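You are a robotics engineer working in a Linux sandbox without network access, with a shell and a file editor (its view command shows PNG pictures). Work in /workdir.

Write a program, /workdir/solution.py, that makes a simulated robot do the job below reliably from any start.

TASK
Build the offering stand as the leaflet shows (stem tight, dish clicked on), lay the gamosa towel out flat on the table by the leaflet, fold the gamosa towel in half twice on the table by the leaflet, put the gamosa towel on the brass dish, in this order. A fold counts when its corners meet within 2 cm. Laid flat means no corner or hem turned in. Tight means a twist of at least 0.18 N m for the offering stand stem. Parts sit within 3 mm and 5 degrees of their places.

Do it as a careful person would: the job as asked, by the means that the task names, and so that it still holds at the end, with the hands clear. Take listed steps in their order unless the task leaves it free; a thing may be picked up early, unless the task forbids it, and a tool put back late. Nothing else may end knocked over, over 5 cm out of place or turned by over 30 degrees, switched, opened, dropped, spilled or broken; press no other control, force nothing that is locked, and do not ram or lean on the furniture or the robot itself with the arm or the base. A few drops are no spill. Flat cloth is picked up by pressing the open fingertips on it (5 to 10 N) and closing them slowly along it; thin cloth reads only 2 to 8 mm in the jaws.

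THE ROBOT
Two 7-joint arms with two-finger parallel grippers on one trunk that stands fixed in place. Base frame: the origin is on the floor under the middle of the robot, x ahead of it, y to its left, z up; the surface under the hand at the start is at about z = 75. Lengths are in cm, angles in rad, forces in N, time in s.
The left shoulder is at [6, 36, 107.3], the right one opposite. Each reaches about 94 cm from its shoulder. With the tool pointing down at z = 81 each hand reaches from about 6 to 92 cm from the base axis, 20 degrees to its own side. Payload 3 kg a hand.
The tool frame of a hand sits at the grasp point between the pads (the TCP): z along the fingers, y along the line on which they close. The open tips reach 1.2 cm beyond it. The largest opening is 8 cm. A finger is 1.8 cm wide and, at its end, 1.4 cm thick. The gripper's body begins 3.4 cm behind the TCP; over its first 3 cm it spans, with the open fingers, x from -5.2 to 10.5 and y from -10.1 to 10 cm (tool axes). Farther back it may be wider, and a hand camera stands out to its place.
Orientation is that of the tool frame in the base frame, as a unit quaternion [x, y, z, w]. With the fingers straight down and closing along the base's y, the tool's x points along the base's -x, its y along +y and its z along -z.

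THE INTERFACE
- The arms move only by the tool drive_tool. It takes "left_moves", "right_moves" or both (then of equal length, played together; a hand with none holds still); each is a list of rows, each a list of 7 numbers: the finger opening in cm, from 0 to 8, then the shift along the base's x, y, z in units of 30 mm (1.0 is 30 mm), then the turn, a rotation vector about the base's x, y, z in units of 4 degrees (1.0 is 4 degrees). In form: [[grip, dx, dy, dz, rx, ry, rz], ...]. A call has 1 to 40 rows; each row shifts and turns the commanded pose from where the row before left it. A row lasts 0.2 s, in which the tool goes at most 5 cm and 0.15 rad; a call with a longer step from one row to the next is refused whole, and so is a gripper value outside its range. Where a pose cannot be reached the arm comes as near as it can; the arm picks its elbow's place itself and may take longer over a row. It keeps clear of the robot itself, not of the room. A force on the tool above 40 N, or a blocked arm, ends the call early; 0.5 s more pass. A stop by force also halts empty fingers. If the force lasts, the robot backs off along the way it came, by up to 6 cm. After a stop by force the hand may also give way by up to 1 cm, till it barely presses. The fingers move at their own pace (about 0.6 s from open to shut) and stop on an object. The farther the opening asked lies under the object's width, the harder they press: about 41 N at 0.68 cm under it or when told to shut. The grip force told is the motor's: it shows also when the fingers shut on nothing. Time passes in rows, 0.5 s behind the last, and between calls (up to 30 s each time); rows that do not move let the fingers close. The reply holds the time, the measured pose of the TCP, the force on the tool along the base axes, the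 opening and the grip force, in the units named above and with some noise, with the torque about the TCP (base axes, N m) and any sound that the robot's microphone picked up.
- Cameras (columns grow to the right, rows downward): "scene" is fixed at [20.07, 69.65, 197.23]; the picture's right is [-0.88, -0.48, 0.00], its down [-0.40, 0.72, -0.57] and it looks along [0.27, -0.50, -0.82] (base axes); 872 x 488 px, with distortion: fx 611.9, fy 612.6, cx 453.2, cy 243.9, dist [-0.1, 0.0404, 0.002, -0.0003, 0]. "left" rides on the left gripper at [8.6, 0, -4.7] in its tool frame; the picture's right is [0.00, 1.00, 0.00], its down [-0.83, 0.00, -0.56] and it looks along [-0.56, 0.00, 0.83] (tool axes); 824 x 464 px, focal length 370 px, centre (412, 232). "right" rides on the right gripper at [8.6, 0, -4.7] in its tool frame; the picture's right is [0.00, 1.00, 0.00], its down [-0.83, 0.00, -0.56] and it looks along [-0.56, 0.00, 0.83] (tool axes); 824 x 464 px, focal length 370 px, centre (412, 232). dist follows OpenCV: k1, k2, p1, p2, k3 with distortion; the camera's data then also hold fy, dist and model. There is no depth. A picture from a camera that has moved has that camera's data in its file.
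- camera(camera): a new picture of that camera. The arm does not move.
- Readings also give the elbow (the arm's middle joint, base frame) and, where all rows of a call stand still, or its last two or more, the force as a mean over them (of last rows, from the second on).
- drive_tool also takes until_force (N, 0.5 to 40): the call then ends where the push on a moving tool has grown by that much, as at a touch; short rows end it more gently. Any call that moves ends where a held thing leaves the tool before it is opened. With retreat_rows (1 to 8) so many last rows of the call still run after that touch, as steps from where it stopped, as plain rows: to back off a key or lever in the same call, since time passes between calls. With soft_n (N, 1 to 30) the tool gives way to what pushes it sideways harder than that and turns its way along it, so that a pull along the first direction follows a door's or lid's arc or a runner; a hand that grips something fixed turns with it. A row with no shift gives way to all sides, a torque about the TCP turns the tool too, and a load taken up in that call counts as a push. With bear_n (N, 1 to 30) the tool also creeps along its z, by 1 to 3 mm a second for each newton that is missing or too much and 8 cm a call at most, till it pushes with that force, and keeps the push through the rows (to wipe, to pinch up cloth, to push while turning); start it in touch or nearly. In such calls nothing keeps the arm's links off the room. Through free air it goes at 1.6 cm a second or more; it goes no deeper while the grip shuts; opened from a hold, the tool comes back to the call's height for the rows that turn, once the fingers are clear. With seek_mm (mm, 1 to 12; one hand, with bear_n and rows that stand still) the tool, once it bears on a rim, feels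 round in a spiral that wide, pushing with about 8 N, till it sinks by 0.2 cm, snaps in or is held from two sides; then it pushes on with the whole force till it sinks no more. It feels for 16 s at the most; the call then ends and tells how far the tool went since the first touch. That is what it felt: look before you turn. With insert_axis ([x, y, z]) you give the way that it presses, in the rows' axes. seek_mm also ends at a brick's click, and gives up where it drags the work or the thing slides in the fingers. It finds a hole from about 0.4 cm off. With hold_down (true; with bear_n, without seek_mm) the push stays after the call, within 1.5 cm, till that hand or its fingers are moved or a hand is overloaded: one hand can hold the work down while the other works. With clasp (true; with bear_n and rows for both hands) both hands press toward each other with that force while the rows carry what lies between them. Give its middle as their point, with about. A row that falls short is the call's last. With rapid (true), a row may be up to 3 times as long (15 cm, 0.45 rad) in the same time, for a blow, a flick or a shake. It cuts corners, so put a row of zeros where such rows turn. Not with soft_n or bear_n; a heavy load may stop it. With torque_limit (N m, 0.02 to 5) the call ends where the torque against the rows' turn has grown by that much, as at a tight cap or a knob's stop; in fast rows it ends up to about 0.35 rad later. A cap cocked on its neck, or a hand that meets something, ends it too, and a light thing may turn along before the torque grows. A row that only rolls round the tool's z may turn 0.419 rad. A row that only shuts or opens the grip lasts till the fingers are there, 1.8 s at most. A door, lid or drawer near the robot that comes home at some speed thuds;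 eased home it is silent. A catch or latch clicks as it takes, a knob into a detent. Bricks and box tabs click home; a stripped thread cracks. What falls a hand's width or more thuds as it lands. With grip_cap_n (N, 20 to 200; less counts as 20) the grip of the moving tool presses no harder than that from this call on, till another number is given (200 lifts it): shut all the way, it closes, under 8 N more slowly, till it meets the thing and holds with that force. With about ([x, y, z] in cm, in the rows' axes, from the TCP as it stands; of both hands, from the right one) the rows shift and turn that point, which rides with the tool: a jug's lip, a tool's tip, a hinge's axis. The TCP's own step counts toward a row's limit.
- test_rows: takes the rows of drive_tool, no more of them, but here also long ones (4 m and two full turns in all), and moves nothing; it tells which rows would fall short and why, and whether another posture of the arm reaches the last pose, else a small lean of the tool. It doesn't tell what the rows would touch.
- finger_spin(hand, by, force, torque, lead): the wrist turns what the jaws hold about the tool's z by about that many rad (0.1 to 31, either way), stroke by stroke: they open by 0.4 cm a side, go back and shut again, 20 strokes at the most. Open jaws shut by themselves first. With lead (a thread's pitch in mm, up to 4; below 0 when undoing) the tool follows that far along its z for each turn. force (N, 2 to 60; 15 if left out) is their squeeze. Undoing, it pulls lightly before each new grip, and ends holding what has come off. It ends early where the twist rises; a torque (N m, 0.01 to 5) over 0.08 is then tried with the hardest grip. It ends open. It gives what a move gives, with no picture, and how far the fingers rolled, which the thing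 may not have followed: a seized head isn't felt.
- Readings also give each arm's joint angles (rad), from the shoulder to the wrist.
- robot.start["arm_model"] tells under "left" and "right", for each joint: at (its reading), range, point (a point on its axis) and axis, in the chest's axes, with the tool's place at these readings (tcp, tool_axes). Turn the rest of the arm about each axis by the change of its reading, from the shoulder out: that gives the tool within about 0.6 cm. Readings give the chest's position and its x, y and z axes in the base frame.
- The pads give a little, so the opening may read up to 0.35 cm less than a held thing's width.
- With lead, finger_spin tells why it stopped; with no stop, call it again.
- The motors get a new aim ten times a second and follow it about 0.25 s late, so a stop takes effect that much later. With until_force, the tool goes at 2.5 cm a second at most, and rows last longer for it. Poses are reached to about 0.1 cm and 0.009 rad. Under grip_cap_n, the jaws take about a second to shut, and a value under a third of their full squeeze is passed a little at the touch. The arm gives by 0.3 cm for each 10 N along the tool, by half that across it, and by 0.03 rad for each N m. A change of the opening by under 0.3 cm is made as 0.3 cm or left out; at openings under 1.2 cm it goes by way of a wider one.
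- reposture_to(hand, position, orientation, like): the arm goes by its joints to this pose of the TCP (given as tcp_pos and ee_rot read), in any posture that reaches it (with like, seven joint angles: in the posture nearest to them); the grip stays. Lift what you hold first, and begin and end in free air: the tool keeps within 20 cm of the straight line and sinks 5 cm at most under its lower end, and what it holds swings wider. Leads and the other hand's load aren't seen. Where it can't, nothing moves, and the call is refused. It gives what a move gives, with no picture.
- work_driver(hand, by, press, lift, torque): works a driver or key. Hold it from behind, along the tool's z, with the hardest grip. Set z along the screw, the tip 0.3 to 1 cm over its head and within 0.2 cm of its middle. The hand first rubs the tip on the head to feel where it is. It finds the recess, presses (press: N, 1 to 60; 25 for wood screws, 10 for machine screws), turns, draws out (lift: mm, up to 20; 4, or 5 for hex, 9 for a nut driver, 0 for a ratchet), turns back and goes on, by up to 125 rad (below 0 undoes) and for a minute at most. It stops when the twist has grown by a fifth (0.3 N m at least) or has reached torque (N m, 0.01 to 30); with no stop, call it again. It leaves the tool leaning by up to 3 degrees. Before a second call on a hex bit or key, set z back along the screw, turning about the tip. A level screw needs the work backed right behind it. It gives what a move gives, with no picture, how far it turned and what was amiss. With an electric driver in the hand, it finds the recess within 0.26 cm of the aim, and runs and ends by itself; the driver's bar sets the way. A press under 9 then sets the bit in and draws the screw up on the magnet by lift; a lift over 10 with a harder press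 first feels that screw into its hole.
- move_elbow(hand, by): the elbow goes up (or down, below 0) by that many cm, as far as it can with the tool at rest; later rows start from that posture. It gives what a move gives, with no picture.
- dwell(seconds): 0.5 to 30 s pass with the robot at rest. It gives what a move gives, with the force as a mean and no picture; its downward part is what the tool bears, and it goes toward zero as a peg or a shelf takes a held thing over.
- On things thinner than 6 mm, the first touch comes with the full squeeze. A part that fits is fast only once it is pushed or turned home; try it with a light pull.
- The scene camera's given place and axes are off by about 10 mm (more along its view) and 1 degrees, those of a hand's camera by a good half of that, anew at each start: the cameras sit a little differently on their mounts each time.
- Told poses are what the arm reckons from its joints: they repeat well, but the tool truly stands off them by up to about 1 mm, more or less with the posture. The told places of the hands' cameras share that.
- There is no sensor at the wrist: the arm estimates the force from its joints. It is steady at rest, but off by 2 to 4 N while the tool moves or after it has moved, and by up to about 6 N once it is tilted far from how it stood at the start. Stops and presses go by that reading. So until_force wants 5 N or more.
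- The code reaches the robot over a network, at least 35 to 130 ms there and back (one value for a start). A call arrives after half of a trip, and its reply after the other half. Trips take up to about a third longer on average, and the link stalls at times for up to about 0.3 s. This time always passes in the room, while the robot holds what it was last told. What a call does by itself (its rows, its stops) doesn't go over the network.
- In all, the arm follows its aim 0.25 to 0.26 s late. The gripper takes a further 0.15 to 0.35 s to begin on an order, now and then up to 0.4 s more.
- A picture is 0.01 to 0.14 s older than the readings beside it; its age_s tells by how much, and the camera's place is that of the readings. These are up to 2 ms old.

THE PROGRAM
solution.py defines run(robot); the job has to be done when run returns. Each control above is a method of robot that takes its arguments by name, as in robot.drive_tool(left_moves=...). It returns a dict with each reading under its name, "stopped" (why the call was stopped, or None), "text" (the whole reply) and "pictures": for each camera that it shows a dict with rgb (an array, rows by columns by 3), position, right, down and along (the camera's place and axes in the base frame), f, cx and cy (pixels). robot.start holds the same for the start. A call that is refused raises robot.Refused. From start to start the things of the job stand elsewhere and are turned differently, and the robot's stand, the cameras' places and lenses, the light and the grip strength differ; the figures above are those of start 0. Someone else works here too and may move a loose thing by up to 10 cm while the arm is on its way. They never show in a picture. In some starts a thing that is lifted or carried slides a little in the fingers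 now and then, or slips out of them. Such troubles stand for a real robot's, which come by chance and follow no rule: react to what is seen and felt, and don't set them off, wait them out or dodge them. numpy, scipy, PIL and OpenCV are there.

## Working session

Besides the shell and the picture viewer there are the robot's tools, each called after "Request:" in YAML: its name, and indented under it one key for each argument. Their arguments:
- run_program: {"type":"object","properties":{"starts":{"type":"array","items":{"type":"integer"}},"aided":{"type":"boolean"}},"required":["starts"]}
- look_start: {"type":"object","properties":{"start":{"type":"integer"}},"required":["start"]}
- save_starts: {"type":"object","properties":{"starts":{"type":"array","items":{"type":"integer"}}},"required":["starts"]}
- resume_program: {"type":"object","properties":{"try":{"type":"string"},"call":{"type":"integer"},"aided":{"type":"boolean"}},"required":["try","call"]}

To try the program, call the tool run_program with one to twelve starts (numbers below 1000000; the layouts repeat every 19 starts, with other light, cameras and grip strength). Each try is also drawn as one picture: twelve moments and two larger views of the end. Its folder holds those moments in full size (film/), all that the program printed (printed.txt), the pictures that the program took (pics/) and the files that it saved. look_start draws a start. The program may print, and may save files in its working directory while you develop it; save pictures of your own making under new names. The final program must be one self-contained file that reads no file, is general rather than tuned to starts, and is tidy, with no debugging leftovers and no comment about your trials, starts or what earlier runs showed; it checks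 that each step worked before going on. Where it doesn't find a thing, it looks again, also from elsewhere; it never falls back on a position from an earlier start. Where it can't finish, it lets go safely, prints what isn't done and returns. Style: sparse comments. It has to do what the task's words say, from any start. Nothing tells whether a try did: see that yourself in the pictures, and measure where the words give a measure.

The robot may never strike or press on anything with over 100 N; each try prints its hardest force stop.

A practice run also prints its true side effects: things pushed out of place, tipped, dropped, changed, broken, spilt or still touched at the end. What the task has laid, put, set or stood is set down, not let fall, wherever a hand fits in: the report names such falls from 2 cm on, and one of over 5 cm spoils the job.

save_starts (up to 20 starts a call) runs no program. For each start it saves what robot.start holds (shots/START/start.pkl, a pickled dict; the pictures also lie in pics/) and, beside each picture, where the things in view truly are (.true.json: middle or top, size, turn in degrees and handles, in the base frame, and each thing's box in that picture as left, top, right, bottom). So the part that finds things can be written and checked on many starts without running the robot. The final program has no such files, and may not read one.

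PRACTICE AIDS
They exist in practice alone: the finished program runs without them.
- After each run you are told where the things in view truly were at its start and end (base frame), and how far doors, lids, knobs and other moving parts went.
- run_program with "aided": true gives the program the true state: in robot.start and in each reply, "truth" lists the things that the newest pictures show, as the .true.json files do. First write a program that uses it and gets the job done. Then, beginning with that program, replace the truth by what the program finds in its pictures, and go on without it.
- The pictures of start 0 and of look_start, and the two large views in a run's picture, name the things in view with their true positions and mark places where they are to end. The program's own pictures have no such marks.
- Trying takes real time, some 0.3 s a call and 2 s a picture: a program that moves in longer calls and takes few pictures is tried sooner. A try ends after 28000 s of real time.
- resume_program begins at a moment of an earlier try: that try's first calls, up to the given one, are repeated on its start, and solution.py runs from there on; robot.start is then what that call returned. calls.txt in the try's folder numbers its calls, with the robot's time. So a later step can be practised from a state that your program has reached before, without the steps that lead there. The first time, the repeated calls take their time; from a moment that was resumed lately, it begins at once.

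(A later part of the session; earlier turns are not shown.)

```bash
cd /workdir/dev; cat src/d_parts.py src/e_stand.py
```

```text
def brass(colours):
    green, blue, _ = chroma(colours)
    return np.maximum(ramp(green - blue, 0.1, 0.3), ramp(colours[..., :2].min(-1), 240, 252))


def silver(colours):
    green, blue, _ = chroma(colours)
    return ramp(green, -0.2, -0.02) * ramp(green - blue, 0.25, 0.1)


class Part:
    """A part of the stand: its circles as (radius, height), and where it was seen last."""

    def __init__(self, name, stuff, rims, bulk):
        self.name, self.stuff, self.rims, self.bulk = name, stuff, rims, bulk
        self.radius, self.level = rims[0]
        self.place = self.axis = None

    def outlines(self):
        yield None, self.radius * around(48), self.level


class Stem(Part):
    PROFILE = np.array([(-3.7, 0), (-3.55, 1.3), (-3.2, 2.15), (-2.7, 2.15), (-1.8, 1.15), (-0.6, 1.15), (0.2, 1.5),
                        (0.9, 1.2), (1.3, 1.4), (1.95, 2.7), (3.4, 2.7), (3.55, 0)])

    def outlines(self):
        """Standing, or lying with its head toward some side."""
        yield from super().outlines()
        outline = np.vstack([self.PROFILE, self.PROFILE[::-1] * [1, -1]])
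        for axis in around(120):
            yield axis, outline @ [axis, left_of(axis)], 2.4


def mosaic(views, stuff, points, z):
    """How much of a stuff the views show at the points, steep sight lines counting most, and where any of them sees."""
    total, weights = 0.0, 1e-9
    for view in views:
        colours, clear = view.sample(at(points, z))
        weight = clear * (1 + ((points - view.eye[:2]) ** 2).sum(-1) / (view.eye[2] - z) ** 2) ** -6.0
        total, weights = total + weight * stuff(colours), weights + weight
    return (total / weights).astype(np.float32), (weights > 1e-5).astype(np.float32)


def spot_part(views, part, others, low, high, step):
    """The best match of the part's outline in a box of the table: score, place and, if it lies, the way to its head."""
    margin = part.radius + 2.5
    points = grid(np.subtract(low, margin), np.add(high, margin), step)
    allowed = np.all((points >= low) & (points <= high), -1)
    for other in others:
        allowed &= np.linalg.norm(points - other.place, axis=-1) > other.bulk + part.bulk - 0.8
    maps, best, half = {}, (-1.0, None, None), round(margin / step)
    for axis, outline, level in part.outlines():
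        if level not in maps:
            maps[level] = mosaic(views, part.stuff, points, TABLE + level)
        amount, seen = maps[level]
        inside = np.zeros((2 * half + 1,) * 2, np.uint8)
        cv2.fillPoly(inside, [np.round((outline[:, ::-1] / step + half) * 16).astype(np.int32)], 1, shift=4)
        band = cv2.getStructuringElement(cv2.MORPH_ELLIPSE, (2 * round((0.8 + part.radius / 16) / step) + 1,) * 2)
        score = np.where(allowed, 0.0, -9.0)
        for sign, area in ((1, inside - cv2.erode(inside, band)), (-1, cv2.dilate(inside, band) - inside)):
            kernel = area / np.float32(area.sum())
            cover = cv2.filter2D(seen, -1, kernel, borderType=cv2.BORDER_CONSTANT)
            score += sign * cv2.filter2D(amount, -1, kernel, borderType=cv2.BORDER_CONSTANT) / np.maximum(cover, 0.1) - 9 * (cover < 0.6)
        index = np.unravel_index(score.argmax(), score.shape)
        if score[index] > best[0]:
            best = float(score[index]), points[index], axis
    return best


def rim_strength(view, rims, bases, axes=np.eye(3), floor=FINGER_ROW, blur=0.8):
    """For each base point: the mean contrast across circles about it, as far as they are in sight."""
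    total, count = 0.0, 0.0
    for radius, height in rims:
        pixels = view.pixels(bases[:, None] + at(radius * around(96), height) @ axes.T)
        across = (np.roll(pixels, 1, 1) - np.roll(pixels, -1, 1))[..., ::-1] * [1, -1]
        across *= blur / (np.linalg.norm(across, axis=-1, keepdims=True) + 1e-6)
        step = np.log((view.colours(pixels + across) + 8) / (view.colours(pixels - across) + 8))
        clear = view.clear(pixels, floor)
        total, count = total + (np.tanh(np.linalg.norm(step, axis=-1) / 0.3) * clear).sum(1), count + clear.sum(1)
    return total / np.maximum(count, 22 * len(rims))


def fit_rims(view, rims, base, reach, axes=np.eye(3), floor=FINGER_ROW):
    """Shifts a base point in its plane till the circles about it lie on edges."""
    for span, step, blur in ((reach, reach / 12, 1.5), (reach / 8, reach / 48, 0.8)):
        bases = base + at(grid((-span, -span), (span, span), step), 0).reshape(-1, 3) @ axes.T
        strength = rim_strength(view, rims, bases, axes, floor, blur)
        base = bases[strength.argmax()]
    return base, float(strength.max())


def fit_held_dish(view, rims, pivot, base, axes):
    """The base point and axes of a dish that has swung a little about the fingers and may have slid in them."""
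    def placed(change):
        spin = turned(axes @ change[:3] / 15)
        return pivot + spin @ (base - pivot) + axes @ [change[3], 0, change[4]], spin @ axes

    def cost(change, blur, rims):
        point, frame = placed(change)
        return 0.02 * change[3:] @ change[3:] - rim_strength(view, rims, point[None], frame, 464, blur)[0]

    def refined(change):
        for blur, size, circles in ((3, 0.2, rims[-2:]), (3, 0.15, rims), (1.5, 0.1, rims), (1, 0.05, rims)):
            fit = minimize(cost, change, (blur, circles), 'Nelder-Mead',
                           options={'initial_simplex': change + np.eye(6, 5) * size, 'xatol': 0.01, 'fatol': 3e-4})
            change = fit.x
        return fit

    guesses = grid((-0.4, -2.6, -2, 0, 0), (0.4, 0.6, 2, 0, 0), 0.2).reshape(-1, 5) * [3, 1, 1, 1, 1]
    guesses = sorted(guesses, key=lambda change: cost(change, 3, rims[-2:]))
    fit = min(map(refined, guesses[:6]), key=lambda fit: fit.fun)
    return *placed(fit.x), -fit.fun


def persist(what, step, recover, tries=4):
    trouble = None
    for _ in range(tries):
        try:
            if trouble:
                recover()
            return step()
        except Trouble as error:
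            trouble = error
            print(f'Could not {what}: {trouble}.')
    raise Stuck(what)


def hand_points(pose, grip):
    """Points on the outside of the fingers, the gripper and its camera."""
    fingers = [(x, grip / 2 + y, z) for x in (-0.9, 0.9) for y, z in ((0, 1.2), (1.4, 1.2), (1.6, -1), (2.6, -3))]
    body = [(x, y, z) for x in (-3.2, 3.2) for y in (0, 5, 10) for z in (-3.4, -9)] + [(-5.2, 0, -5), (7, 2, -3.4), (10.5, 3, -3.4)]
    half = np.array(fingers + body)
    return pose.pos + np.vstack([half, half * [1, -1, 1]]) @ pose.rot.T


class Stand:
    """Builds the stand with the right hand: foot, petal ring, silver collar, stem, dish."""
    SEAT, ROD_TOP, STEM_TOP, DISH_BASE = 81.4, 85.7, 91.2, 90.05
    HANG = rad(40)

    def __init__(self, rig):
        self.rig, self.hand = rig, rig.right
        self.dish = Part('dish', brass, [(16.26, 3.5), (15.41, 3.32), (14.53, 1.5), (9.9, 1.38), (4.92, 1.41)], 13.5)
        self.foot = Part('foot', brass, [(7.48, 0.65), (6.75, 1.2)], 7.5)
        self.collar = Part('silver collar', silver, [(2.7, 1.3), (0.52, 2.0)], 2.7)
        self.stem = Stem('stem', brass, [(2.7, 6.5)], 2.7)
        self.ring = Part('petal ring', brass, [(2.7, 0.9), (0.52, 1.2)], 2.7)
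        self.loose = [self.dish, self.foot, self.collar, self.stem, self.ring]

    def build(self, views):
        self.rig.left.park()
        self.spot_all(views)
        for what, step in (('put the petal ring on the rod', lambda: self.thread(self.ring, 0.0)),
                           ('put the silver collar on the rod', lambda: self.thread(self.collar, 1.2)),
                           ('put the stem on the rod', self.place_stem),
                           ('screw the stem tight', self.tighten),
                           ('click the dish on', self.mount_dish)):
            persist(what, step, self.recover, 5)

    def others(self, part):
        return [other for other in self.loose if other is not part and other.place is not None]

    def spot_all(self, views):
        for index, part in enumerate(self.loose):
            known = [other for other in self.loose[:index] if other.place is not None]
            score, place, axis = spot_part(views, part, known, (0, -HALF_WIDTH), (LEAFLET + 8, HALF_WIDTH), 0.25)
            part.place, part.axis = (place, axis) if score > 0.3 else (None, None)

    def sweep(self):
        self.spot_all([overhead(self.hand, np.array(place), 38) for place in ((26, -30), (8, -30), (12, -10), (22, 4))])

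    def find(self, part, yaw=None):
        """Looks at a part from straight above, following it if it is no longer where it was."""
        for _ in range(5):
            if part.place is None:
                self.sweep()
                if part.place is None:
                    break
            view = overhead(self.hand, part.place, max(26, 22 + 1.2 * part.radius), yaw)
            for reach in (2, 13):
                score, place, axis = spot_part([view], part, self.others(part), part.place - reach, part.place + reach,
                                               0.12 if part.radius < 4 else 0.25)
                if score > (0.75 if part is self.stem else 0.4):
                    break
            if axis is None and place is not None:
                base, strength = fit_rims(view, part.rims, at(place, TABLE), 0.7)
                place, score = base[:2], score * (strength > 0.55)
            part.place, part.axis = (place, axis) if score > 0.35 else (None, None)
            if part.place is not None and norm(place - view.eye[:2]) < 2.5:
                return
        raise Trouble(f'the {part.name} was not found')

    def clearance(self, pose, grip, target=None):
        """How far the hand stays from the leaflet and from all parts but the target."""
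        points = hand_points(pose, grip)
        shapes = {self.foot: ((7.5, 1.3), (5.5, 3.2), (4, 4.8), (2.7, 16.5)), self.dish: ((16.3, 3.5),), self.stem: ((3.9, 6.6),)}
        gaps = [np.maximum(LEAFLET + 0.3 * (points[:, 2] - TABLE) - points[:, 0], abs(points[:, 1]) - 22)]
        for part in self.others(target):
            distance = np.linalg.norm(points[:, :2] - part.place, axis=1)
            gaps += [np.maximum(distance - radius, points[:, 2] - TABLE - top) for radius, top in shapes.get(part, ((2.7, 2),))]
        return np.min(gaps)

    def top_grasp(self, part, z, grip):
        easy = self.hand.easy_yaw(part.place)
        poses = [Pose(at(part.place, z), easy + rad(turn)) for turn in range(-120, 121, 6)]
        return max(poses, key=lambda pose: min(self.clearance(pose, grip, part), 2.5) - 0.3 * abs(pose.yaw - easy))

    def close_on(self, grasp, part, low, high):
        hand = self.hand
        hand.move(grasp.moved(-3 * grasp.rot[:, 2]), step=2.5)
        if hand.touch(grasp.pos - hand.pos, force=8, step=0.5):
            raise Trouble(f'a finger came down on something at the {part.name}')
        hand.settle(grasp)
        hand.open(0)
        if not low < hand.gap < high:
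            hand.open(7.5 if high > 3 else 3)
            raise Trouble(f'the {part.name} was not between the fingers')

    def pick_upright(self, part, z):
        hand = self.hand
        hand.grip = 7.2
        grasp = self.top_grasp(part, z, hand.grip)
        hand.move(*hand.way_to(grasp.level(z + 6.5), 93))
        base, strength = fit_rims(hand.look(), part.rims, at(part.place, TABLE), 1.2)
        if strength < 0.4 or norm(base[:2] - part.place) > 0.6:
            raise Trouble(f'the {part.name} has moved')
        self.close_on(grasp, part, 4.8, 5.7)
        return hand.pos[2] - TABLE

    def holding(self, part):
        if self.hand.gap < 0.2 or (part.radius < 4 and self.hand.gap < 4.6):
            raise Trouble(f'the {part.name} is no longer in the fingers')

    def follow_foot(self, view, least=0.4):
        base, strength = fit_rims(view, self.foot.rims, at(self.foot.place, TABLE), 1.0)
        if strength > least:
            self.foot.place = base[:2]
        return strength > least

    def over_rod(self, part, hold, z):
        """Carries a part, held that far above its base, till its hole is over the rod."""
        hand = self.hand
        for _ in range(3):
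            yaw = wrap(hand.pose.yaw, hand.easy_yaw(self.foot.place))
            hand.move(*hand.way_to(Pose(at(self.foot.place, z), yaw), z), step=2.5)
            self.holding(part)
            view, before = hand.look(), self.foot.place
            if self.follow_foot(view) and norm(self.foot.place - before) < 0.8:
                base, strength = fit_rims(view, part.rims[-1:], hand.pos - hold * UP, 0.8, floor=464)
                offset = base - hand.pos if strength > 0.3 else np.zeros(3)
                return hand.settle(Pose(at(self.foot.place - offset[:2], z), yaw))
            self.find(self.foot)
        raise Trouble('the foot was not where it was seen')

    def lower_onto_rod(self, seat, slack, step):
        hand = self.hand
        for seek in (5, 10, None):
            hand.touch(UP * (seat - 1.5 - hand.pos[2]), force=6, step=step)
            if hand.pos[2] < seat - 1:
                break
            if hand.pos[2] < seat + slack:
                return
            if seek:
                hand.stay(5, bear_n=8, seek_mm=seek)
                hand.move(hand.pose.moved(0.1 * UP))
        raise Trouble('it did not go onto the rod')

    def thread(self, part, below):
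        hand = self.hand
        self.find(self.foot)
        self.find(part)
        hold = self.pick_upright(part, TABLE + 1.5)
        away = unit(part.place - self.dish.place) * np.clip(20.5 - norm(part.place - self.dish.place), 0, 2.5)
        hand.move(hand.pose.moved(at(away, 0.8)), step=1)
        self.over_rod(part, hold, self.ROD_TOP + hold + 0.9)
        self.lower_onto_rod(self.SEAT + below + hold, 0.8, 0.4)
        self.holding(part)
        hand.open(7)
        self.loose.remove(part)
        hand.move(hand.pose.level(94))

    def free_spot(self, part, poses_at):
        """The pose at which a held part is set down: clear of the edges and of the other parts, and not far off."""
        options = []
        for spot in grid((6, -36), (32, 0), 2).reshape(-1, 2):
            room = min(norm(spot - other.place) - other.radius - part.radius for other in self.others(part))
            options += [(min(room, 3) + min(self.clearance(pose, 7, part), 2) - 0.04 * norm(spot - part.place)
                         - 0.15 * max(abs(self.hand.stretch(pose) - 51) - 12, 0), spot, pose)
                        for pose in poses_at(spot) if room > 0]
        return sorted(options, key=lambda option: -option[0])

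    def set_down(self, pose, height):
        hand = self.hand
        hand.move(*hand.way_to(pose.moved(1.5 * UP), height), step=2.5, turn=0.1)
        hand.touch(-3.5 * UP, force=5, step=0.3)
        hand.open(7.2)
        hand.move(hand.pose.moved(-5 * hand.rot[:, 2]), step=2)

    def raise_stem(self):
        """Takes the lying stem by its head, tips it upright and stands it on the table."""
        hand, stem = self.hand, self.stem
        head = at(stem.place + 2.65 * stem.axis, TABLE + 2.7)
        hand.grip = 7.6
        for yaw, lean in ((angle_of(-stem.axis), rad(22)), (angle_of(stem.axis), rad(43))):
            grasp = Pose(head, wrap(yaw, hand.easy_yaw(head)), -stem.axis * lean)
            way = hand.way_to(grasp.moved(-8 * grasp.rot[:, 2]), 95)
            for _, spot, upright in self.free_spot(stem, lambda spot: [
                    Pose(at(spot, TABLE + 5.85), grasp.yaw + turn, heading(angle_of(stem.axis) + turn) * (rad(83.5) - lean))
                    for turn in (0, -0.4, 0.4)])[:40:4]:
                carry = grasp.moved(3 * UP), grasp.to(upright.pos + 2.5 * UP), upright.moved(2.5 * UP)
                if hand.can(*way, grasp, *carry, upright, upright.moved(-6 * upright.rot[:, 2])):
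                    hand.move(*way)
                    self.close_on(grasp, stem, 5.0, 5.7)
                    hand.move(*carry, step=2, turn=0.1)
                    self.holding(stem)
                    self.set_down(upright, 0)
                    stem.place, stem.axis = spot, None
                    return hand.straighten(spot)
        raise Trouble('the stem is out of reach')

    def place_stem(self):
        hand, stem = self.hand, self.stem
        self.find(stem)
        if stem.axis is not None:
            self.raise_stem()
            self.find(stem)
            if stem.axis is not None:
                raise Trouble('the stem fell over')
        hold = self.pick_upright(stem, TABLE + 6.0)
        self.over_rod(stem, hold, self.ROD_TOP + hold + 0.8)
        self.lower_onto_rod(self.ROD_TOP - 0.5 + hold, 0.28, 0.2)
        self.holding(stem)
        hand.open(6.6)
        self.loose.remove(stem)

    def tighten(self):
        """Turns the stem stroke by stroke, bearing down so that the foot stays, till two strokes in a row meet the twist."""
        hand, turned_by, firm = self.hand, 0.0, 0
        if hand.pos[2] > 93:
            self.find(self.foot)
        for _ in range(14):
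            hand.grip = 6.8
            z = self.STEM_TOP - 0.5 + 0.5 * ramp(turned_by, 26, 0)
            start = Pose(at(self.foot.place, z), hand.easy_yaw(self.foot.place) + rad(125))
            if firm:
                start.yaw = min(start.yaw, hand.pose.yaw + 0.8)
            hand.move(*hand.way_to(start, z + 2.5)[:2], turn=0.14)
            if not self.follow_foot(hand.look()):
                raise Trouble('the foot has moved')
            hand.touch(at(self.foot.place, z) - hand.pos, force=8, step=0.5)
            hand.settle(start.to(at(self.foot.place, z)))
            hand.open(0)
            self.holding(self.stem)
            pose = hand.pose
            reply = hand.move(Pose(pose.pos, pose.yaw - (0.8 if firm else 4.7)), turn=0.1 if firm else 0.3, bear_n=20, torque_limit=0.35)
            turned_by += pose.yaw - hand.pose.yaw
            firm = firm + 1 if reply['stopped'] else 0
            hand.open(6.8)
            if firm == 2:
                break
        hand.move(hand.pose.level(self.STEM_TOP + 4))
        hand.grip = 2.0
        hand.move(hand.pose.level(self.STEM_TOP + 2.5))
        hand.touch(-2.5 * UP, step=0.2)
        top = hand.pos[2] - TIP
        hand.move(hand.pose.level(100))
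        if firm < 2 or abs(top - self.STEM_TOP) > 0.35:
            raise Trouble('the stem is not down on the collar')

    def rim_grasp(self, base, side, tilt=0.0):
        """The fingers astride the slanting wall of a dish whose other side hangs down by tilt."""
        out = heading(side)
        return Pose(base + turned(at(-tilt * left_of(out), 0)) @ at(15.4 * out, 2.95), side - math.pi / 2, out * (tilt - rad(23)))

    def carry_height(self, side):
        return self.STEM_TOP + 7 + 10 * max(heading(side) @ unit(self.dish.place - self.foot.place), 0)

    def tipping_way(self, side):
        """Tips the dish up over its far edge and lifts it: held level, it would pry the fingers open."""
        way = []
        for part in np.linspace(0, 1, 5):
            tilt = part * self.HANG
            shift = heading(side) * (14.5 * (math.cos(tilt) - 1) + 2.5 * part) - [1.5 * (part > 0), 0]
            way.append(self.rim_grasp(at(self.dish.place + shift, TABLE + 14.5 * math.sin(tilt)), side, tilt))
        return way + [self.rim_grasp(at(self.dish.place + shift - [2, 0], self.carry_height(side)), side, self.HANG)]

    def levelling_way(self, place, side):
        """Brings the hanging dish down over the stem, level by the time that the stem takes its weight."""
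        return [self.rim_grasp(at(place, self.STEM_TOP + height), side, part * self.HANG) for part, height in
                ((1, self.carry_height(side) - self.STEM_TOP), (1, 4), (0.75, 3), (0.5, 2.2), (0.25, 1.4), (0, 0.6), (0, -1.3))]

    def place_dish(self):
        hand, dish, foot = self.hand, self.dish, self.foot
        self.find(foot)
        self.find(dish)
        hand.grip = 3.0
        plans = []
        for first, last in itertools.product(np.radians(np.arange(135, 230, 15)), np.radians(np.arange(120, 250, 15))):
            up, down = self.tipping_way(first), self.levelling_way(foot.place, last)
            cost = (sum(max(abs(hand.stretch(pose) - 52) - 14, 0) for pose in (up[0], up[-1], down[0], down[-1]))
                    + 3 * abs(first - math.pi) + 2 * abs(last - first) + 10 * max(2 - self.clearance(up[0], 3, dish), 0))
            plans.append((cost, last, up, down))
        for _, side, up, down in sorted(plans, key=lambda plan: plan[0])[:12]:
            way = hand.way_to(up[0].moved(-8 * up[0].rot[:, 2]), 98)
            if hand.can(*way, *up, *down):
                break
        else:
            raise Trouble('the dish is out of reach')
        hand.move(*way)
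        base, strength = fit_rims(hand.look(), dish.rims, at(dish.place, TABLE), 1.2)
        if strength < 0.4 or norm(base[:2] - dish.place) > 0.6:
            raise Trouble('the dish has moved')
        self.close_on(up[0], dish, 0.3, 0.9)
        hand.move(*up[1:-1], step=1.5, turn=0.07)
        self.dish_swing()
        hand.move(up[-1], down[0], step=2, turn=0.07)
        down = self.levelling_way(foot.place - self.dish_swing(), side)
        hand.move(*down[1:-1], step=1.5, turn=0.1)
        hand.move(down[-1], step=0.4, until_force=16)
        self.loose.remove(dish)
        hand.open(3)
        hand.move(hand.pose.moved(-8 * hand.rot[:, 2]), step=2)

    def dish_swing(self):
        """How far the middle of the held dish has swung aside."""
        self.holding(self.dish)
        pivot, axes = self.hand.pos, self.hand.rot @ turned([rad(-23), 0, 0]) @ [[0, 1, 0], [1, 0, 0], [0, 0, -1]]
        base, _, strength = fit_held_dish(self.hand.look(), self.dish.rims, pivot, pivot - axes @ [15.4, 0, 2.95], axes)
        if strength < 0.3 or self.hand.gap > 1.0:
            raise Trouble('the dish hangs askew in the fingers')
        return (base - pivot) @ axes[:, 1] * axes[:2, 1] * (strength > 0.42)

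    def see_dish(self):
        """Whether the dish is seen level on its stem."""
        view = overhead(self.hand, self.foot.place, 46)
        base, strength = fit_rims(view, self.dish.rims, at(self.foot.place, self.DISH_BASE), 1.5)
        if strength > 0.6:
            self.dish.place = self.foot.place = base[:2]
        return strength > 0.6

    def mount_dish(self):
        """Sets the dish on the stem and presses its middle till it clicks."""
        hand, seated = self.hand, self.DISH_BASE + 1.5 + TIP + 0.2
        if self.dish in self.loose:
            self.place_dish()
        self.see_dish()
        hand.grip = 0
        hand.move(*hand.way_to(Pose(at(self.foot.place, seated + 2.5), hand.easy_yaw(self.foot.place)), 102))
        if not hand.touch(-3.3 * UP, force=6, step=0.2) or hand.pos[2] < seated - 0.4:
            self.loose.append(self.dish)
            raise Trouble('the dish is not on the stem')
        clicked = hand.pos[2] > seated + 0.3 and 'heard' in hand.stay(5, bear_n=12, seek_mm=8)
        clicked = 'heard' in hand.stay(10, bear_n=29) or clicked
        if not clicked:
            hand.move(hand.pose.moved(0.5 * UP))
            clicked = 'heard' in hand.move(hand.pose.moved(-2.5 * UP), step=0.1, until_force=34)
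        hand.move(hand.pose.level(102), step=2)
        hand.open(8)
        if not self.see_dish():
            raise Trouble('the dish does not sit level on the stem')
        if not clicked:
            raise Trouble('no click was heard')

    def recover(self):
        """Sets down what the hand still holds, and looks at the parts anew."""
        hand = self.hand
        if hand.grip == 0 and hand.gap > 0.25:
            pose = hand.pose
            if hand.gap > 3:
                part = self.stem if self.collar not in self.loose else self.collar if self.ring not in self.loose else self.ring
                hand.move(pose.level(max(pose.pos[2], 93.5 if part is self.stem else 88.5)), step=2)
                pose = self.free_spot(part, lambda spot: [pose.to(at(spot, TABLE + (6 if part is self.stem else 1.5)))])[0][2]
                self.set_down(pose, 0)
            else:
                self.return_dish()
        hand.grip = max(hand.grip, 3)
        hand.rise(102)
        hand.grip = 8
        hand.straighten(np.array([18.0, -24.0]))
        if self.dish in self.loose:
            self.sweep()

    def return_dish(self):
        hand = self.hand
        side = hand.pose.yaw + math.pi / 2
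        way = self.tipping_way(side)
        if norm(hand.pos[:2] - way[-1].pos[:2]) > 8 and hand.pos[2] > self.STEM_TOP:
            way = self.tipping_way(np.clip(side, rad(135), rad(210)))
            hand.move(way[-1].to(at(hand.pos, way[-1].pos[2])), way[-1], step=2, turn=0.07)
        hand.move(*[pose for pose in way[:0:-1] if pose.pos[2] < hand.pos[2] + 1], way[0].moved([-1.5, 0, 0.2]), step=1.5, turn=0.07)
        hand.open(3)
        hand.move(hand.pose.moved(-6 * hand.rot[:, 2]), step=2)
```

```bash
cd /workdir/dev; cat x_v.py x_s.py x_s1.py t_j.py; cat mkres.py; cat x_res.py | head -50
```

```text
VARIANTS = {475.1: [[(-4, 95.5, 0), (3, 92, 10), (9, 88, 35), (17, 87, 35)], [(19.5, 83.5, 15), (21, 80, 0)]],
            476.8: [[(-4, 95.5, 0), (3, 92, 0), (9, 88, 0), (17, 87, 0)], [(19.5, 83.5, 0), (21, 80, 0)]]}
def scoop_test(t, flap=4.1, reach=(17.4, 6.2), thick=0.22, bear=8, gaps=None, pics=True, full=True, ref='outer', out=0.4):
    rig = t.rig; L, R = hands = rig.hands
    C, B, A, D = tw(rig, 'start')[:, :2]
    hem = unit([0.02, 1]); inward = -left_of(hem)
    o = np.minimum(A, D); crease = np.array([(A[0] + D[0]) / 2 + .2, o[1] + 21.1])
    def edge(r, f):
        k = r / 21.1
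        return np.array([f(A[0], D[0]) * (1 - k) + crease[0] * k, o[1] + r])
    edges = {h: edge(r, min) for h, r in zip(hands, reach)}
    flaps = {h: flap + (edge(r, max)[0] - edges[h][0]) * (ref == 'inner') for h, r in zip(hands, reach)}
    def pose(hand, gap):
        roll = thick * (0.05 + 0.7 / (max(gap, 1.3) + 1.4))
        return Pose(at(edges[hand] + inward * (flaps[hand] - gap / 2), TABLE + 3), angle_of(inward) - hand.side * math.pi / 2, inward * roll)
    G = {h: [*np.linspace(flaps[h] + out, 1.3, gaps or 4).tolist(), 0.0] for h in hands}
    starts = {h: pose(h, G[h][0]) for h in hands}
    for h in hands: h.grip = G[h][0]
    rig.move({h: [h.reaching(s.moved([0, 8 * h.side, 0]).level(104)), s.moved(3 * UP)] for h, s in starts.items()})
    for h, s in starts.items(): h.settle(s); h.touch(-3 * UP, force=5, step=0.5)
    for i in range(len(G[L]) - 1):
        rows = {h: [rig.row(G[h][i + 1], pose(h, G[h][i]), pose(h, G[h][i]).toward(pose(h, G[h][i + 1]), 0.5))] * 2 + [[G[h][i + 1]] + [0.0] * 6] * (1 if G[h][i + 1] else 3) for h in hands}
        with suppress(Trouble): rig.drive(rows, bear_n=bear)
        print('z%.2f/%.2f' % (L.pos[2], R.pos[2]), end=' ')
        if pics: L.look(); R.look()
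    L.grip = R.grip = 0
    rig.move({h: [h.pose.moved(2.5 * UP)] for h in hands}, step=1)
    print('GAPS', L.gap, R.gap)
    if pics: L.look(); R.look()
    if full: finish(t, (np.array([A, D]) - edges[R] - inward * flaps[R]).mean(0))
def finish(t, held):
    rig = t.rig; left, right = rig.hands
    middle, apart = (left.pos + right.pos) / 2 + [5, 0, 0], (left.pos - right.pos)[:2]
    x, y, span = 2.5, 13, norm(apart)
    t.carry([at(middle, 88), np.array([x + 3, y, 98]), np.array([x, y, 100.5])], (0, span), rad(90), step=2)
    rig.call('dwell', seconds=.5)
    t.carry([np.array([x + a, y, z]) for a, z in ((1, 98), (8, 94), (16, 88.5), (23, 84), (17, 84.5))], (0, span), rad(90), step=1.3)
    k = tw(rig, 'landed'); right.look()
    goal = k[:2, :2].mean(0) - held + [0, span / 2]
    t.carry([at(goal + [3, 0], 82.5), at(goal, 80.5)], (0, span), rad(90), step=1)
    t.let_go(); tw(rig, 'end'); right.look()
def run(robot):
    rig, dish = restore(robot); t = Towel(rig, dish); t.tolerance = 9; t0 = _tm.time()
    v = VARIANTS[int(round(robot.start['clock'] * 10)) % len(VARIANTS)] if len(VARIANTS) > 1 and 'clock' in robot.start else VARIANTS[-1]
    print(v, _tm.strftime('%H:%M:%S'))
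    try: scoop_test(t, **v)
    except Trouble as e: print('TROUBLE', e); tw(rig)
    finally: dump(rig); print(_tm.strftime('%H:%M:%S'))
def land(t, way, rel=4):
    rig = t.rig; L, R = hands = rig.hands
    x = t.near + 13; square = np.array([20.7, 0]); square[0] = norm(L.pos - R.pos)
    def trace(*way):
        poses = [t.in_line(np.array([x, y, z]), square) for y, z, _ in way]
        rig.move({h: [Pose(p[h].pos, p[h].yaw, p[h].lean + [0, -rad(w[2])]) for p, w in zip(poses, way)] for h in hands}, step=1.2, turn=0.1)
    for part in way:
        trace(*part); tw(rig, str(part[-1]))
    t.let_go(rel); t.withdraw(); tw(rig, 'end')
def run(robot):
    rig, dish = restore(robot); t = Towel(rig, dish); t.tolerance = 9
    c = robot.start['clock']; v = VARIANTS[min(VARIANTS, key=lambda k: abs(k - c))]
    print(c, v, _tm.strftime('%H:%M:%S'))
    try: land(t, v)
    except Trouble as e: print('TROUBLE', e); tw(rig)
    finally: dump(rig); print(_tm.strftime('%H:%M:%S'))
exec(open('offl.py').read())
import sys
rows=[]
for r in sys.argv[1:]:
    L=load(sorted(glob.glob('../runs/%s_*'%r))[0])
    for h in ('left','right'):
        ims=[cv2.resize(u8(e['view'].rgb)[190:464,242:582],None,fx=.8,fy=.8,interpolation=cv2.INTER_AREA) for e in L if e['hand']==h][:7]
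        ims+=[np.zeros_like(ims[0])]*(7-len(ims)); rows+=ims
mont(rows,7)
# mkres.py : writes x_res.py with restore(robot) for resumed programs (keyed by the scene camera's place)
import pickle,sys,numpy as np,math,json,glob,re
R={}
for d in sys.argv[1:]:
    d='/workdir/runs/'+d; L=pickle.load(open(d+'/log.pkl','rb'))
    o,ax=L[-1]['frame']; H={e['hand']:(np.round(e['mount'],5).tolist(),np.round(e['balance'],4).tolist()) for e in L}
    dish=eval(re.search(r'STATE \d+ (\{.*\})',open(d+'/printed.txt').read()).group(1))['dish']
    R[tuple(json.load(open(d+'/pics/000_scene.json'))['position'])]=(np.round(o[:2],3).tolist(),round(math.atan2(ax[1,0],ax[0,0]),5),H,dish)
open('/workdir/dev/x_res.py','w').write('''RESS = %r
def restore(robot):
    p = robot.camera(camera='scene')['pictures']['scene']['position']; CALLS[0] = 0
    RES = RESS[min(RESS, key=lambda k: norm(np.subtract(k, p)))]
    rig = Rig(robot); RIG[:] = [rig]; rig.adopt_frame(np.array(RES[0]), RES[1])
    if 'left_tcp_pos' not in rig.state: rig.call('dwell', seconds=0.5)
    for h in rig.hands:
        h.mount, h.balance = map(np.array, RES[2][h.name]); h.grip = 0 if h.gap < 1 else min(h.gap, 8)
        h.yaw = h.bearing(h.pos) + h.side * h.reading('joint angles')[6]
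    return rig, np.array(RES[3])
'''%(R,))
RESS = {(76.93, 74.95, 150.3): ([50.887, 5.879], -0.78103, {'left': ([0.17541, -0.05225, -0.08165, 0.0021, -0.01399, 0.00359], [1.0, 1.1222, 1.31]), 'right': ([0.12542, -0.15238, -1.80625, 0.00596, 0.00544, -0.00358], [1.0, 1.0842, 1.1811])}, [25.9, -29.49]), (1.59, 106.43, 157.94): ([27.5, -5.0], 0.0, {'left': ([0.13101, 0.32348, -0.39512, -0.00125, 0.00486, 0.0058], [1.0, 1.1081, 1.2193]), 'right': ([-0.29663, -0.20387, -0.97346, 0.00827, 0.01047, -0.00467], [1.0032, 1.0, 1.0154])}, [22.46, -30.82]), (20.3, 26.91, 185.41): ([37.5, 9.5], 0.0, {'left': ([0.28153, 0.42949, 0.00323, -0.01285, -0.00568, 0.00194], [1.0, 1.125, 1.2796]), 'right': ([0.85827, -0.22615, 0.35709, 0.00532, 0.00402, 0.00286], [1.0, 1.0672, 1.1416])}, [24.58, -27.77]), (6.79, -97.35, 223.79): ([52.0, 0.0], 0.0, {'left': ([0.43766, -0.81699, -0.28641, 0.00252, 0.00457, -0.00046], [1.0, 1.0853, 1.2186]), 'right': ([-0.37539, -0.11223, -0.01853, 0.00381, 0.00381, 0.00361], [1.0, 1.0779, 1.1472])}, [25.71, -28.7]), (26.72, 15.62, 185.15): ([37.5, -9.5], 0.0, {'left': ([-0.17429, -0.5697, 0.6267, -0.01002, 0.00332, -0.00643], [1.0, 1.0807, 1.2423]), 'right': ([0.09966, 0.78447, -0.10306, 0.01052, -0.00038, 0.00803], [1.0, 1.041, 1.1667])}, [23.53, -30.86]), (18.95, 8.11, 188.2): ([32.5, 0.5], 0.0, {'left': ([0.24271, 0.21876, -0.90777, 0.00144, -0.00299, 0.00225], [1.0, 1.1738, 1.4169]), 'right': ([0.29795, 0.17211, 1.39739, -0.00105, 0.00154, -0.00304], [1.0, 1.0783, 1.2094])}, [24.014999999999997, -28.405833333333344])}
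def restore(robot):
    p = robot.camera(camera='scene')['pictures']['scene']['position']; CALLS[0] = 0
    RES = RESS[min(RESS, key=lambda k: norm(np.subtract(k, p)))]
    rig = Rig(robot); RIG[:] = [rig]; rig.adopt_frame(np.array(RES[0]), RES[1])
    if 'left_tcp_pos' not in rig.state: rig.call('dwell', seconds=0.5)
    for h in rig.hands:
        h.mount, h.balance = map(np.array, RES[2][h.name]); h.grip = 0 if h.gap < 1 else min(h.gap, 8)
        h.yaw = h.bearing(h.pos) + h.side * h.reading('joint angles')[6]
    return rig, np.array(RES[3])
```

```bash
cd /workdir/runs; for r in 061* 094* 096* 100_* 108* 109* 110*; do echo "== $r"; cut -c1-260 $r/printed.txt | head -30; done
```

```text
== 061_start100
g0.23/0.22 T34.9 f3.2 
 W8 let_go [[29.8, -3.8, 75.1], [30.5, 36.1, 75.4], [5.2, 37.9, 75.9], [3.5, -2.0, 75.1]] 0.94 76.6 
 W21 lay [[29.0, -4.0, 75.1], [30.0, 36.9, 75.6], [3.9, 38.5, 75.5], [2.3, -2.9, 75.1]] 0.99 75.8 <2.5,-3.0L37:0.93 3.9,38.5R-43:0.91 29.2,-4.4R137:0.89 30.1,37.2L-135:0.81> <4.0,38.3R-44:0.90> <2.6,-2.9L38:0.95> TROUBLE the cloth is not in the fingers

 W38  [[28.6, -4.6, 75.1], [29.8, 36.7, 75.7], [3.9, 37.3, 75.6], [4.8, -1.8, 78.3]] 0.95 79.6 
== 094_start100
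<2.4,-3.0L37:0.93 3.8,38.5R-43:0.92 30.1,36.9L-137:0.85 28.9,-4.2R135:0.83> 0.22 0.27 [26.6  16.46 78.62] [ 5.97 17.59 78.66] span 20.7 [ 2.2 -1.4  1.9] [ 0.  -0.2 -2.2] [-0.34 -1.07  1.54] [ 1.26  0.12 -2.1 ] 
 W13 hang 30.2,-4.9,77.9 29.2,-3.1,78.1 3.1,-5.0,77.6 3.8,-5.7,77.6 0.07 98.4  PAIRS 1.0 2.1 
 W15 laid 30.4,3.9,75.1 29.5,4.3,75.1 3.1,4.2,75.1 3.8,3.2,75.2 0.47 80.3  PAIRS 1.0 1.2 
 W23 fold1 30.4,3.8,75.1 29.5,4.3,75.1 3.1,4.3,75.1 3.8,3.3,75.2 0.52 76.7  PAIRS 1.0 1.2 
== 096_start100
out3.3,3.2 top4.0,3.2 edges [ 3.62 20.41] [3.26 7.  ] [ 5.48 20.38 76.36] [-0.4 -1.1  2.3]
[ 5.19  7.01 76.42] [ 0.3 -1.7  0.3]

 3.4 None [(array([ 6.12, 20.31, 76.35]), 3.38, array([-1.9,  0.9,  8.3]), 0.0), (array([ 5.67,  6.93, 76.39]), 3.37, array([-0.8, -1.7,  2.4]), 0.0)]

 2.35 None [(array([ 6.64, 20.31, 76.36]), 2.29, array([ 0.8, -1.3,  7.8]), 0.2), (array([ 6.22,  6.93, 76.4 ]), 2.36, array([-1.8, -1.7,  6. ]), 0.0)]

 1.3 None [(array([ 7.02, 20.32, 76.39]), 1.3, array([ 0.8, -1.5,  7.5]), 1.1), (array([ 6.78,  6.94, 76.42]), 1.26, array([-2.2, -1.3,  8.2]), 0.0)]

 0.0 None [(array([ 7.79, 20.27, 76.41]), 0.7, array([-1.37, -2.63,  7.27]), 27.2), (array([ 7.39,  6.96, 76.45]), 0.54, array([-1.92, -0.89,  7.89]), 8.3)]
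gaps 0.52 0.5 [ 7.71 20.29 78.74] [ 7.38  6.87 78.54] 
 W14 scooped 30.3,3.9,75.1 29.4,4.4,75.1 6.7,4.8,76.6 6.3,3.6,77.4 0.45 79.3  PAIRS 1.0 1.5 
 W18 hang 3.5,1.4,75.8 2.4,2.1,76.0 1.8,2.2,98.6 1.5,1.0,99.4 0.06 101.0  PAIRS 1.3 1.5 0.52 0.5 [ 0.18 -1.82  1.2 ] [ 1.71 -0.08 -1.47] 
 W20 landed 7.6,0.5,75.1 7.5,1.4,75.3 18.8,2.2,82.6 18.4,1.0,83.4 0.3 85.0  PAIRS 0.9 1.5 out7.4,0.6 top7.4,1.5 
 W24 over 7.7,0.5,75.1 7.6,1.4,75.3 10.9,2.8,78.5 10.5,1.6,79.4 0.26 81.1  SPREAD 3.9/5.2 
 W34 packet 7.7,0.5,75.1 7.5,1.4,75.3 6.2,3.2,75.1 6.4,2.2,75.9 0.27 77.7  SPREAD 3.1/3.1 
== 100_start100
<2.4,-3.0L37:0.93 3.8,38.5R-43:0.92 30.1,36.9L-137:0.85 28.9,-4.2R135:0.83> hm3.62,17.75 hm29.73,16.42 hm3.68,17.72 p0.22/0.25 
 W25 fold_across 30.4,4.2,75.1 29.4,4.6,75.1 3.0,4.1,75.1 3.8,3.1,75.2 0.52 76.7  PAIRS 1.1 1.3 out30.5,4.0 top30.3,4.0 chk0.5 out3.2,3.0 top4.0,3.1 chk0.9 s0.45/0.88 out7.0,0.5 top7.0,1.7 TROUBLE the edge of the towel was not found

 W44  7.3,0.2,75.1 7.1,1.5,75.2 18.3,2.3,82.7 18.2,1.4,85.1 0.3 85.1  PAIRS 1.3 2.6 
== 108_start100
{'flap': 4.1} 10:32:17

 W1 start 30.4,4.2,75.1 29.4,4.6,75.1 3.0,4.1,75.1 3.8,3.1,75.2 0.52 76.7  PAIRS 1.1 1.3 z76.36/76.40 z76.36/76.41 z76.39/76.39 z76.44/76.40 GAPS 0.54 0.61

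 W28 landed 5.8,2.0,75.1 4.8,3.9,75.1 17.6,3.0,82.7 16.9,2.4,84.5 0.32 85.0  PAIRS 2.0 2.1 
 W32 end 5.8,2.0,75.1 4.8,3.9,75.1 4.6,3.6,75.2 5.0,2.6,75.4 0.27 78.6  SPREAD 2.1/2.1 10:37:03
== 109_start100
475.1 [[(-4, 95.5, 0), (3, 92, 10), (9, 88, 35), (17, 87, 35)], [(19.5, 83.5, 15), (21, 80, 0)]] 10:43:28

 W2 (17, 87, 35) 30.3,3.2,75.1 29.2,4.0,75.1 2.9,3.6,75.1 3.7,2.2,75.1 0.37 87.3  PAIRS 1.4 1.6 
 W4 (21, 80, 0) 30.2,3.5,75.1 29.1,4.1,75.1 2.8,4.0,75.1 3.6,2.8,75.1 0.46 80.3  PAIRS 1.3 1.4 
 W10 end 30.2,3.5,75.1 29.1,4.1,75.1 2.8,4.0,75.1 3.6,2.7,75.1 0.51 76.8  PAIRS 1.3 1.5 10:45:23
== 110_start100
476.8 [[(-4, 95.5, 0), (3, 92, 0), (9, 88, 0), (17, 87, 0)], [(19.5, 83.5, 0), (21, 80, 0)]] 10:48:12

 W2 (17, 87, 0) 30.1,4.1,75.1 29.3,5.3,75.1 3.0,4.6,75.1 3.6,3.5,75.2 0.34 87.3  PAIRS 1.3 1.4 
 W4 (21, 80, 0) 30.2,4.3,75.1 29.3,5.3,75.1 3.0,4.6,75.1 3.6,3.6,75.2 0.44 80.4  PAIRS 1.2 1.3 
 W10 end 30.2,4.3,75.1 29.3,5.3,75.1 3.0,4.6,75.1 3.6,3.6,75.2 0.5 77.0  PAIRS 1.2 1.3 10:49:59
```

```bash
cd /workdir/runs; ls | tr '\n' ' ' | cut -c1-2500; echo; for r in 017* 018* 019* 020* 055* 056* 057* 058* 059* 060*; do echo "== $r"; cut -c1-330 $r/printed.txt | tail -12; done
```

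```text
002_start2 003_start2 004_start2 005_start2 006_start2 007_start2 008_start2 009_start2 010_start2 011_start2 012_start2 013_start2 014_start2 015_start2 016_start2 017_start2 018_start2 019_start2 020_start2 021_start2 022_start2 023_start2 024_start2 025_start2 026_start2 027_start2 028_start2 029_start2 030_start2 031_start2 032_start2 033_start2 034_start2 035_start2 036_start2 037_start2 038_start2 039_start2 040_start2 041_start2 042_start2 043_start2 044_start2 045_start2 046_start2 047_start0 047_start11 047_start13 047_start9 048_start100 048_start101 048_start102 048_start103 048_start104 048_start105 048_start106 048_start108 048_start110 048_start114 049_start103 049_start114 050_start100 050_start104 050_start106 050_start108 050_start114 051_start104 051_start106 051_start108 051_start114 052_start114 053_start114 054_start114 055_start100 056_start100 057_start100 058_start100 059_start100 060_start100 061_start100 062_start100 063_start100 064_start100 065_start100 066_start100 067_start100 068_start100 069_start100 070_start100 071_start100 072_start100 073_start100 074_start100 075_start100 076_start100 077_start100 078_start100 079_start100 080_start100 081_start100 082_start100 083_start100 084_start100 085_start100 086_start100 087_start3 088_start100 089_start100 090_start100 091_start100 092_start100 093_start100 094_start100 095_start100 096_start100 097_start100 098_start100 099_start100 100_start100 101_start100 102_start100 103_start100 104_start100 105_start100 106_start0 107_start100 108_start100 109_start100 110_start100 

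== 017_start2
   =>   [72.04, 37.0, 107.94] [-1.6, 0.5, 0.4] 0.15 [72.0, -0.96, 108.05] [0.7, 0.1, 0.5] 0.0
   W [[60.6, 27.1, 75.9], [71.9, 41.7, 86.0], [71.2, 37.6, 105.2], [66.2, 40.0, 75.1]] 0.2 top 107.8
   =>   [71.97, 37.54, 108.03] [-1.9, 0.2, 0.5] 0.15 [71.98, -1.51, 107.99] [1.5, 0.4, -0.3] 0.0
   W [[60.6, 27.1, 75.9], [71.8, 42.0, 86.2], [71.2, 38.2, 105.3], [66.2, 40.0, 75.1]] 0.2 top 107.9
[-0.093, 0.339, 0.08, 1.59, -0.024, 1.211, -3.498] [0.389, 0.698, 0.154, 1.026, -0.096, 1.429, -0.262]
   =>   [66.03, 37.03, 91.99] [-0.8, -1.1, -0.2] 0.15 [65.98, -1.0, 92.01] [1.1, 1.0, 1.6] 0.0
   W [[60.6, 27.1, 75.9], [75.4, 42.6, 75.1], [65.2, 37.7, 89.3], [66.2, 40.0, 75.1]] 0.29 top 91.9
   =>   [47.95, 36.93, 77.24] [-1.7, 0.1, -0.1] 0.15 [47.95, -0.98, 77.26] [1.4, 1.0, -0.5] 0.0
   W [[60.6, 27.0, 75.8], [70.8, 43.3, 75.0], [47.2, 38.5, 75.9], [65.7, 39.9, 75.1]] 0.33 top 78.9
   =>   [47.98, 36.99, 89.97] [-1.6, -0.8, -1.5] 2.96 [48.05, -1.01, 89.93] [0.5, 0.5, 0.6] 3.0
   -> OUT OF REACH left [52.29, 28.81, 99.2] gap 7.99
   W [[60.6, 27.0, 75.8], [70.8, 43.3, 75.0], [47.8, 39.4, 75.9], [65.7, 39.9, 75.1]] 0.33 top 78.8
== 018_start2
0.15
[[63.6, 13.5, 75.6], [57.1, 47.3, 72.6], [55.1, 48.4, 92.1], [51.3, 22.9, 75.1]]
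   #  | [52.78, 24.11, 76.5] [0.9, 0.8, 0.5] [-0.1, 0.01, 0.17] 2.96 0.1 {'clock': 329.1}
[[63.6, 13.6, 75.7], [57.1, 47.4, 72.6], [55.1, 48.4, 92.1], [50.3, 22.2, 75.1]]
inset 3.5 gap 4 None
   -> stopped in row 7 (right hand): the force on the tool changed by as muc right [53.16, 24.23, 76.39] gap 3.96
   #  | [53.15, 24.26, 76.38] [1.5, -0.6, 6.4] [-0.05, -0.07, 0.0] 0.0 32.6 {'clock': 336.5}
[[63.5, 13.6, 75.6], [57.1, 47.4, 72.6], [55.1, 48.4, 92.1], [50.3, 22.8, 76.2]]
0.0
[[63.5, 13.5, 75.5], [57.1, 47.4, 72.6], [55.1, 48.4, 92.1], [49.4, 22.5, 75.3]]
   #  | [53.1, 24.23, 76.57] [1.1, 0.9, 1.4] [0.02, 0.19, 0.04] 4.0 0.1 {'clock': 339.9}
[[63.5, 13.5, 75.5], [57.1, 47.4, 72.6], [55.1, 48.4, 92.1], [49.4, 22.5, 75.3]]
== 019_start2
   =>   [72.03, 36.42, 108.02] [-1.6, -4.0, 0.5] 0.18 [72.04, 0.47, 107.98] [2.5, 2.7, 0.9] 0.15
   W [[74.0, -2.0, 84.0], [77.2, 36.9, 85.3], [71.5, 37.4, 105.3], [71.3, -1.2, 104.4]] 0.15 top 108.0
   =>   [71.94, 36.9, 107.99] [-1.2, -6.2, 0.4] 0.18 [71.93, 0.19, 107.95] [1.9, 5.3, 1.2] 0.15
   W [[74.8, -2.0, 83.8], [76.8, 36.9, 85.3], [71.6, 37.8, 105.1], [71.1, -1.3, 104.3]] 0.13 top 108.0
   =>   [72.05, 37.19, 108.03] [-2.1, -9.5, 0.7] 0.18 [71.95, -0.35, 107.93] [1.0, 8.2, 0.6] 0.18
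   W [[76.3, -1.8, 83.5], [76.6, 36.9, 85.2], [71.8, 38.2, 105.1], [71.0, -1.6, 104.0]] 0.12 top 108.0
   =>   [66.02, 37.51, 92.01] [-2.5, -10.6, 0.2] 0.18 [66.03, -0.43, 92.18] [0.2, 11.5, -0.2] 0.18
   W [[77.1, -1.4, 76.6], [73.0, 38.2, 75.1], [66.0, 38.4, 88.9], [64.3, -1.1, 88.5]] 0.31 top 92.0
   =>   [47.89, 37.6, 77.16] [-1.8, -11.9, 0.7] 0.18 [48.04, -0.5, 77.38] [0.8, 12.4, 1.9] 0.18
   W [[73.0, -3.1, 75.1], [72.6, 38.1, 75.1], [47.5, 38.4, 75.1], [47.1, -1.9, 75.1]] 0.93 top 77.2
   =>   [48.08, 37.75, 90.02] [-1.3, 0.1, -0.9] 3.0 [48.05, -2.02, 89.67] [1.7, 0.5, 0.3] 2.96
   W [[72.7, -3.5, 75.1], [72.1, 38.0, 75.1], [46.1, 36.8, 75.3], [46.5, -2.4, 75.1]] 0.98 top 76.6
== 020_start2
  RES 0.0 32.4
-- (59, 6) 3 6 10
   -> stopped in row 6 (left hand): the force on the tool changed by as much left [59.03, 5.89, 76.4] gap 3.0
   #  | [59.09, 5.76, 76.35] [-4.9, -1.1, 9.6] [0.02, -0.24, 0.05] 0.0 33.0 {'clock': 532.9}
   #  | [59.09, 5.76, 76.35] [-4.7, -1.2, 9.3] [0.03, -0.26, 0.07] 0.0 31.8 {'clock': 533.9}
  RES 0.0 32.4
-- (66, 6) 3 6 14
   -> stopped in row 6 (left hand): the force on the tool changed by as much left [66.05, 5.99, 76.37] gap 3.0
   #  | [66.21, 5.82, 76.33] [-2.4, -2.7, 14.7] [0.03, 0.01, -0.02] 0.78 23.3 {'clock': 545.2}
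   #  | [66.21, 5.82, 76.33] [-2.6, -2.6, 15.0] [0.03, 0.01, -0.04] 0.78 24.2 {'clock': 546.2}
  RES 0.78 22.9
   W [[72.3, 1.5, 75.1], [71.4, 36.8, 75.1], [45.5, 36.8, 75.4], [46.4, 2.9, 75.1]] 0.81 top 78.6
== 055_start100
<6.1,20.5R-12:0.64> <9.4,15.8L74:0.37 7.0,18.2L50:0.36 6.4,20.6R-20:0.32> g0.25 g0.23 
 W13 trail [[2.5, 18.8, 75.4], [10.8, 37.4, 93.5], [14.2, 31.1, 76.0], [7.6, 18.3, 75.1]] 0.35 95.4 <3.3,15.0R72:0.87 3.0,19.0R134:0.74> g0.23 
 W22 trail [[7.4, 19.2, 75.9], [9.9, 37.3, 93.2], [11.6, 29.8, 75.5], [13.3, 15.8, 75.2]] 0.28 95.2 <7.2,19.6R135:0.90 13.3,16.2L179:0.71> <9.3,13.2R85:0.47> TROUBLE the corner is no longer where it was seen

 W27  [[7.4, 19.2, 75.9], [9.9, 37.2, 93.2], [11.6, 29.8, 75.5], [13.3, 15.8, 75.2]] 0.28 95.2 
== 056_start100
<17.4,11.4R85:0.82> <23.8,19.0L-161:0.42 17.8,12.0R88:0.40> g0.23 g0.22 
 W13 trail [[25.9, 13.0, 75.1], [18.2, 40.2, 75.1], [12.2, 39.1, 94.9], [15.0, 19.2, 75.1]] 0.3 94.9 <> g0.23 
 W22 trail [[21.0, 6.3, 75.1], [20.6, 36.0, 75.1], [12.6, 40.3, 95.0], [17.5, 18.0, 75.1]] 0.26 95.0 <> g0.23 
 W31 trail [[24.9, 13.3, 75.1], [19.0, 41.2, 75.1], [12.3, 37.9, 94.8], [15.5, 19.7, 75.1]] 0.29 94.8 <> TROUBLE no second corner showed

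 W37  [[24.9, 13.3, 75.1], [19.0, 41.2, 75.1], [12.3, 37.8, 94.8], [15.5, 19.7, 75.1]] 0.29 94.8 
== 057_start100
<> g0.27 g0.23/0.27 
 W13 turn_out [[27.0, 5.6, 75.7], [18.5, 38.3, 75.1], [12.2, 39.0, 95.0], [11.0, 14.7, 75.1]] 0.32 95.0 <11.2,14.4L24:0.86> <14.2,22.7R-59:0.93 11.4,14.6L22:0.86> TROUBLE the cloth is not in the fingers

 W22  [[27.0, 5.6, 75.7], [18.5, 38.3, 75.1], [12.2, 39.0, 95.0], [10.5, 14.6, 75.1]] 0.33 95.0 
== 058_start100
<11.3,14.6L22:0.84> 
 2.8 (4, 2.5, 0, 0) 7 z 76.46 76.44 0.0 [-0.39 -0.73  6.75] -> 0.0
<11.1,14.6L22:0.98> 
 3.5 (4, 2.5, 0, 0) 7 z 76.46 76.43 0.22 [ 1.62 -0.24  6.68] -> 0.22
<9.8,15.2L18:0.97> 
 3.5 (5, 4, 3, 2, 1.3, 0, 0) 7 z 76.47 76.44 0.27 [ 1.44 -1.39  6.91] -> 0.27
<8.2,15.8L17:0.97 12.8,23.5R-82:0.30> 
 2.8 (4, 3.3, 2.6, 2, 1.3, 0, 0) 7 z 76.46 76.42 0.29 [ 0.67 -1.25  6.83] -> 0.27
<7.4,15.5L20:0.98> 
 3.5 (5, 2.5, 0, 0) 9 z 76.47 76.42 0.23 [0.2  0.29 8.34] -> 0.23
<6.6,15.6L23:0.88> 
 4 (5, 3, 0, 0) 5 z 76.47 76.43 0.29 [-0.64 -0.53  4.85] -> 0.25
== 059_start100
<11.2,14.4L22:0.88> <11.4,14.5L24:0.85> TROUBLE the cloth is not in the fingers

 W9  [[26.9, 5.5, 75.6], [18.5, 38.3, 75.1], [12.2, 39.0, 95.0], [10.4, 15.1, 75.2]] 0.32 95.0 
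== 060_start100
  File "<frozen runpy>", line 88, in _run_code
  File "solution.py", line 1385, in run
    t.fold_long(near_tips(t.survey()))
    ~~~~~~~~~~~^^^^^^^^^^^^^^^^^^^^^^^
  File "solution.py", line 1341, in g
    r = f(*a, **k)
  File "solution.py", line 1246, in fold_long
    along = unit(corners[0] - corners[1])
                              ~~~~~~~^^^
IndexError: list index out of range
```

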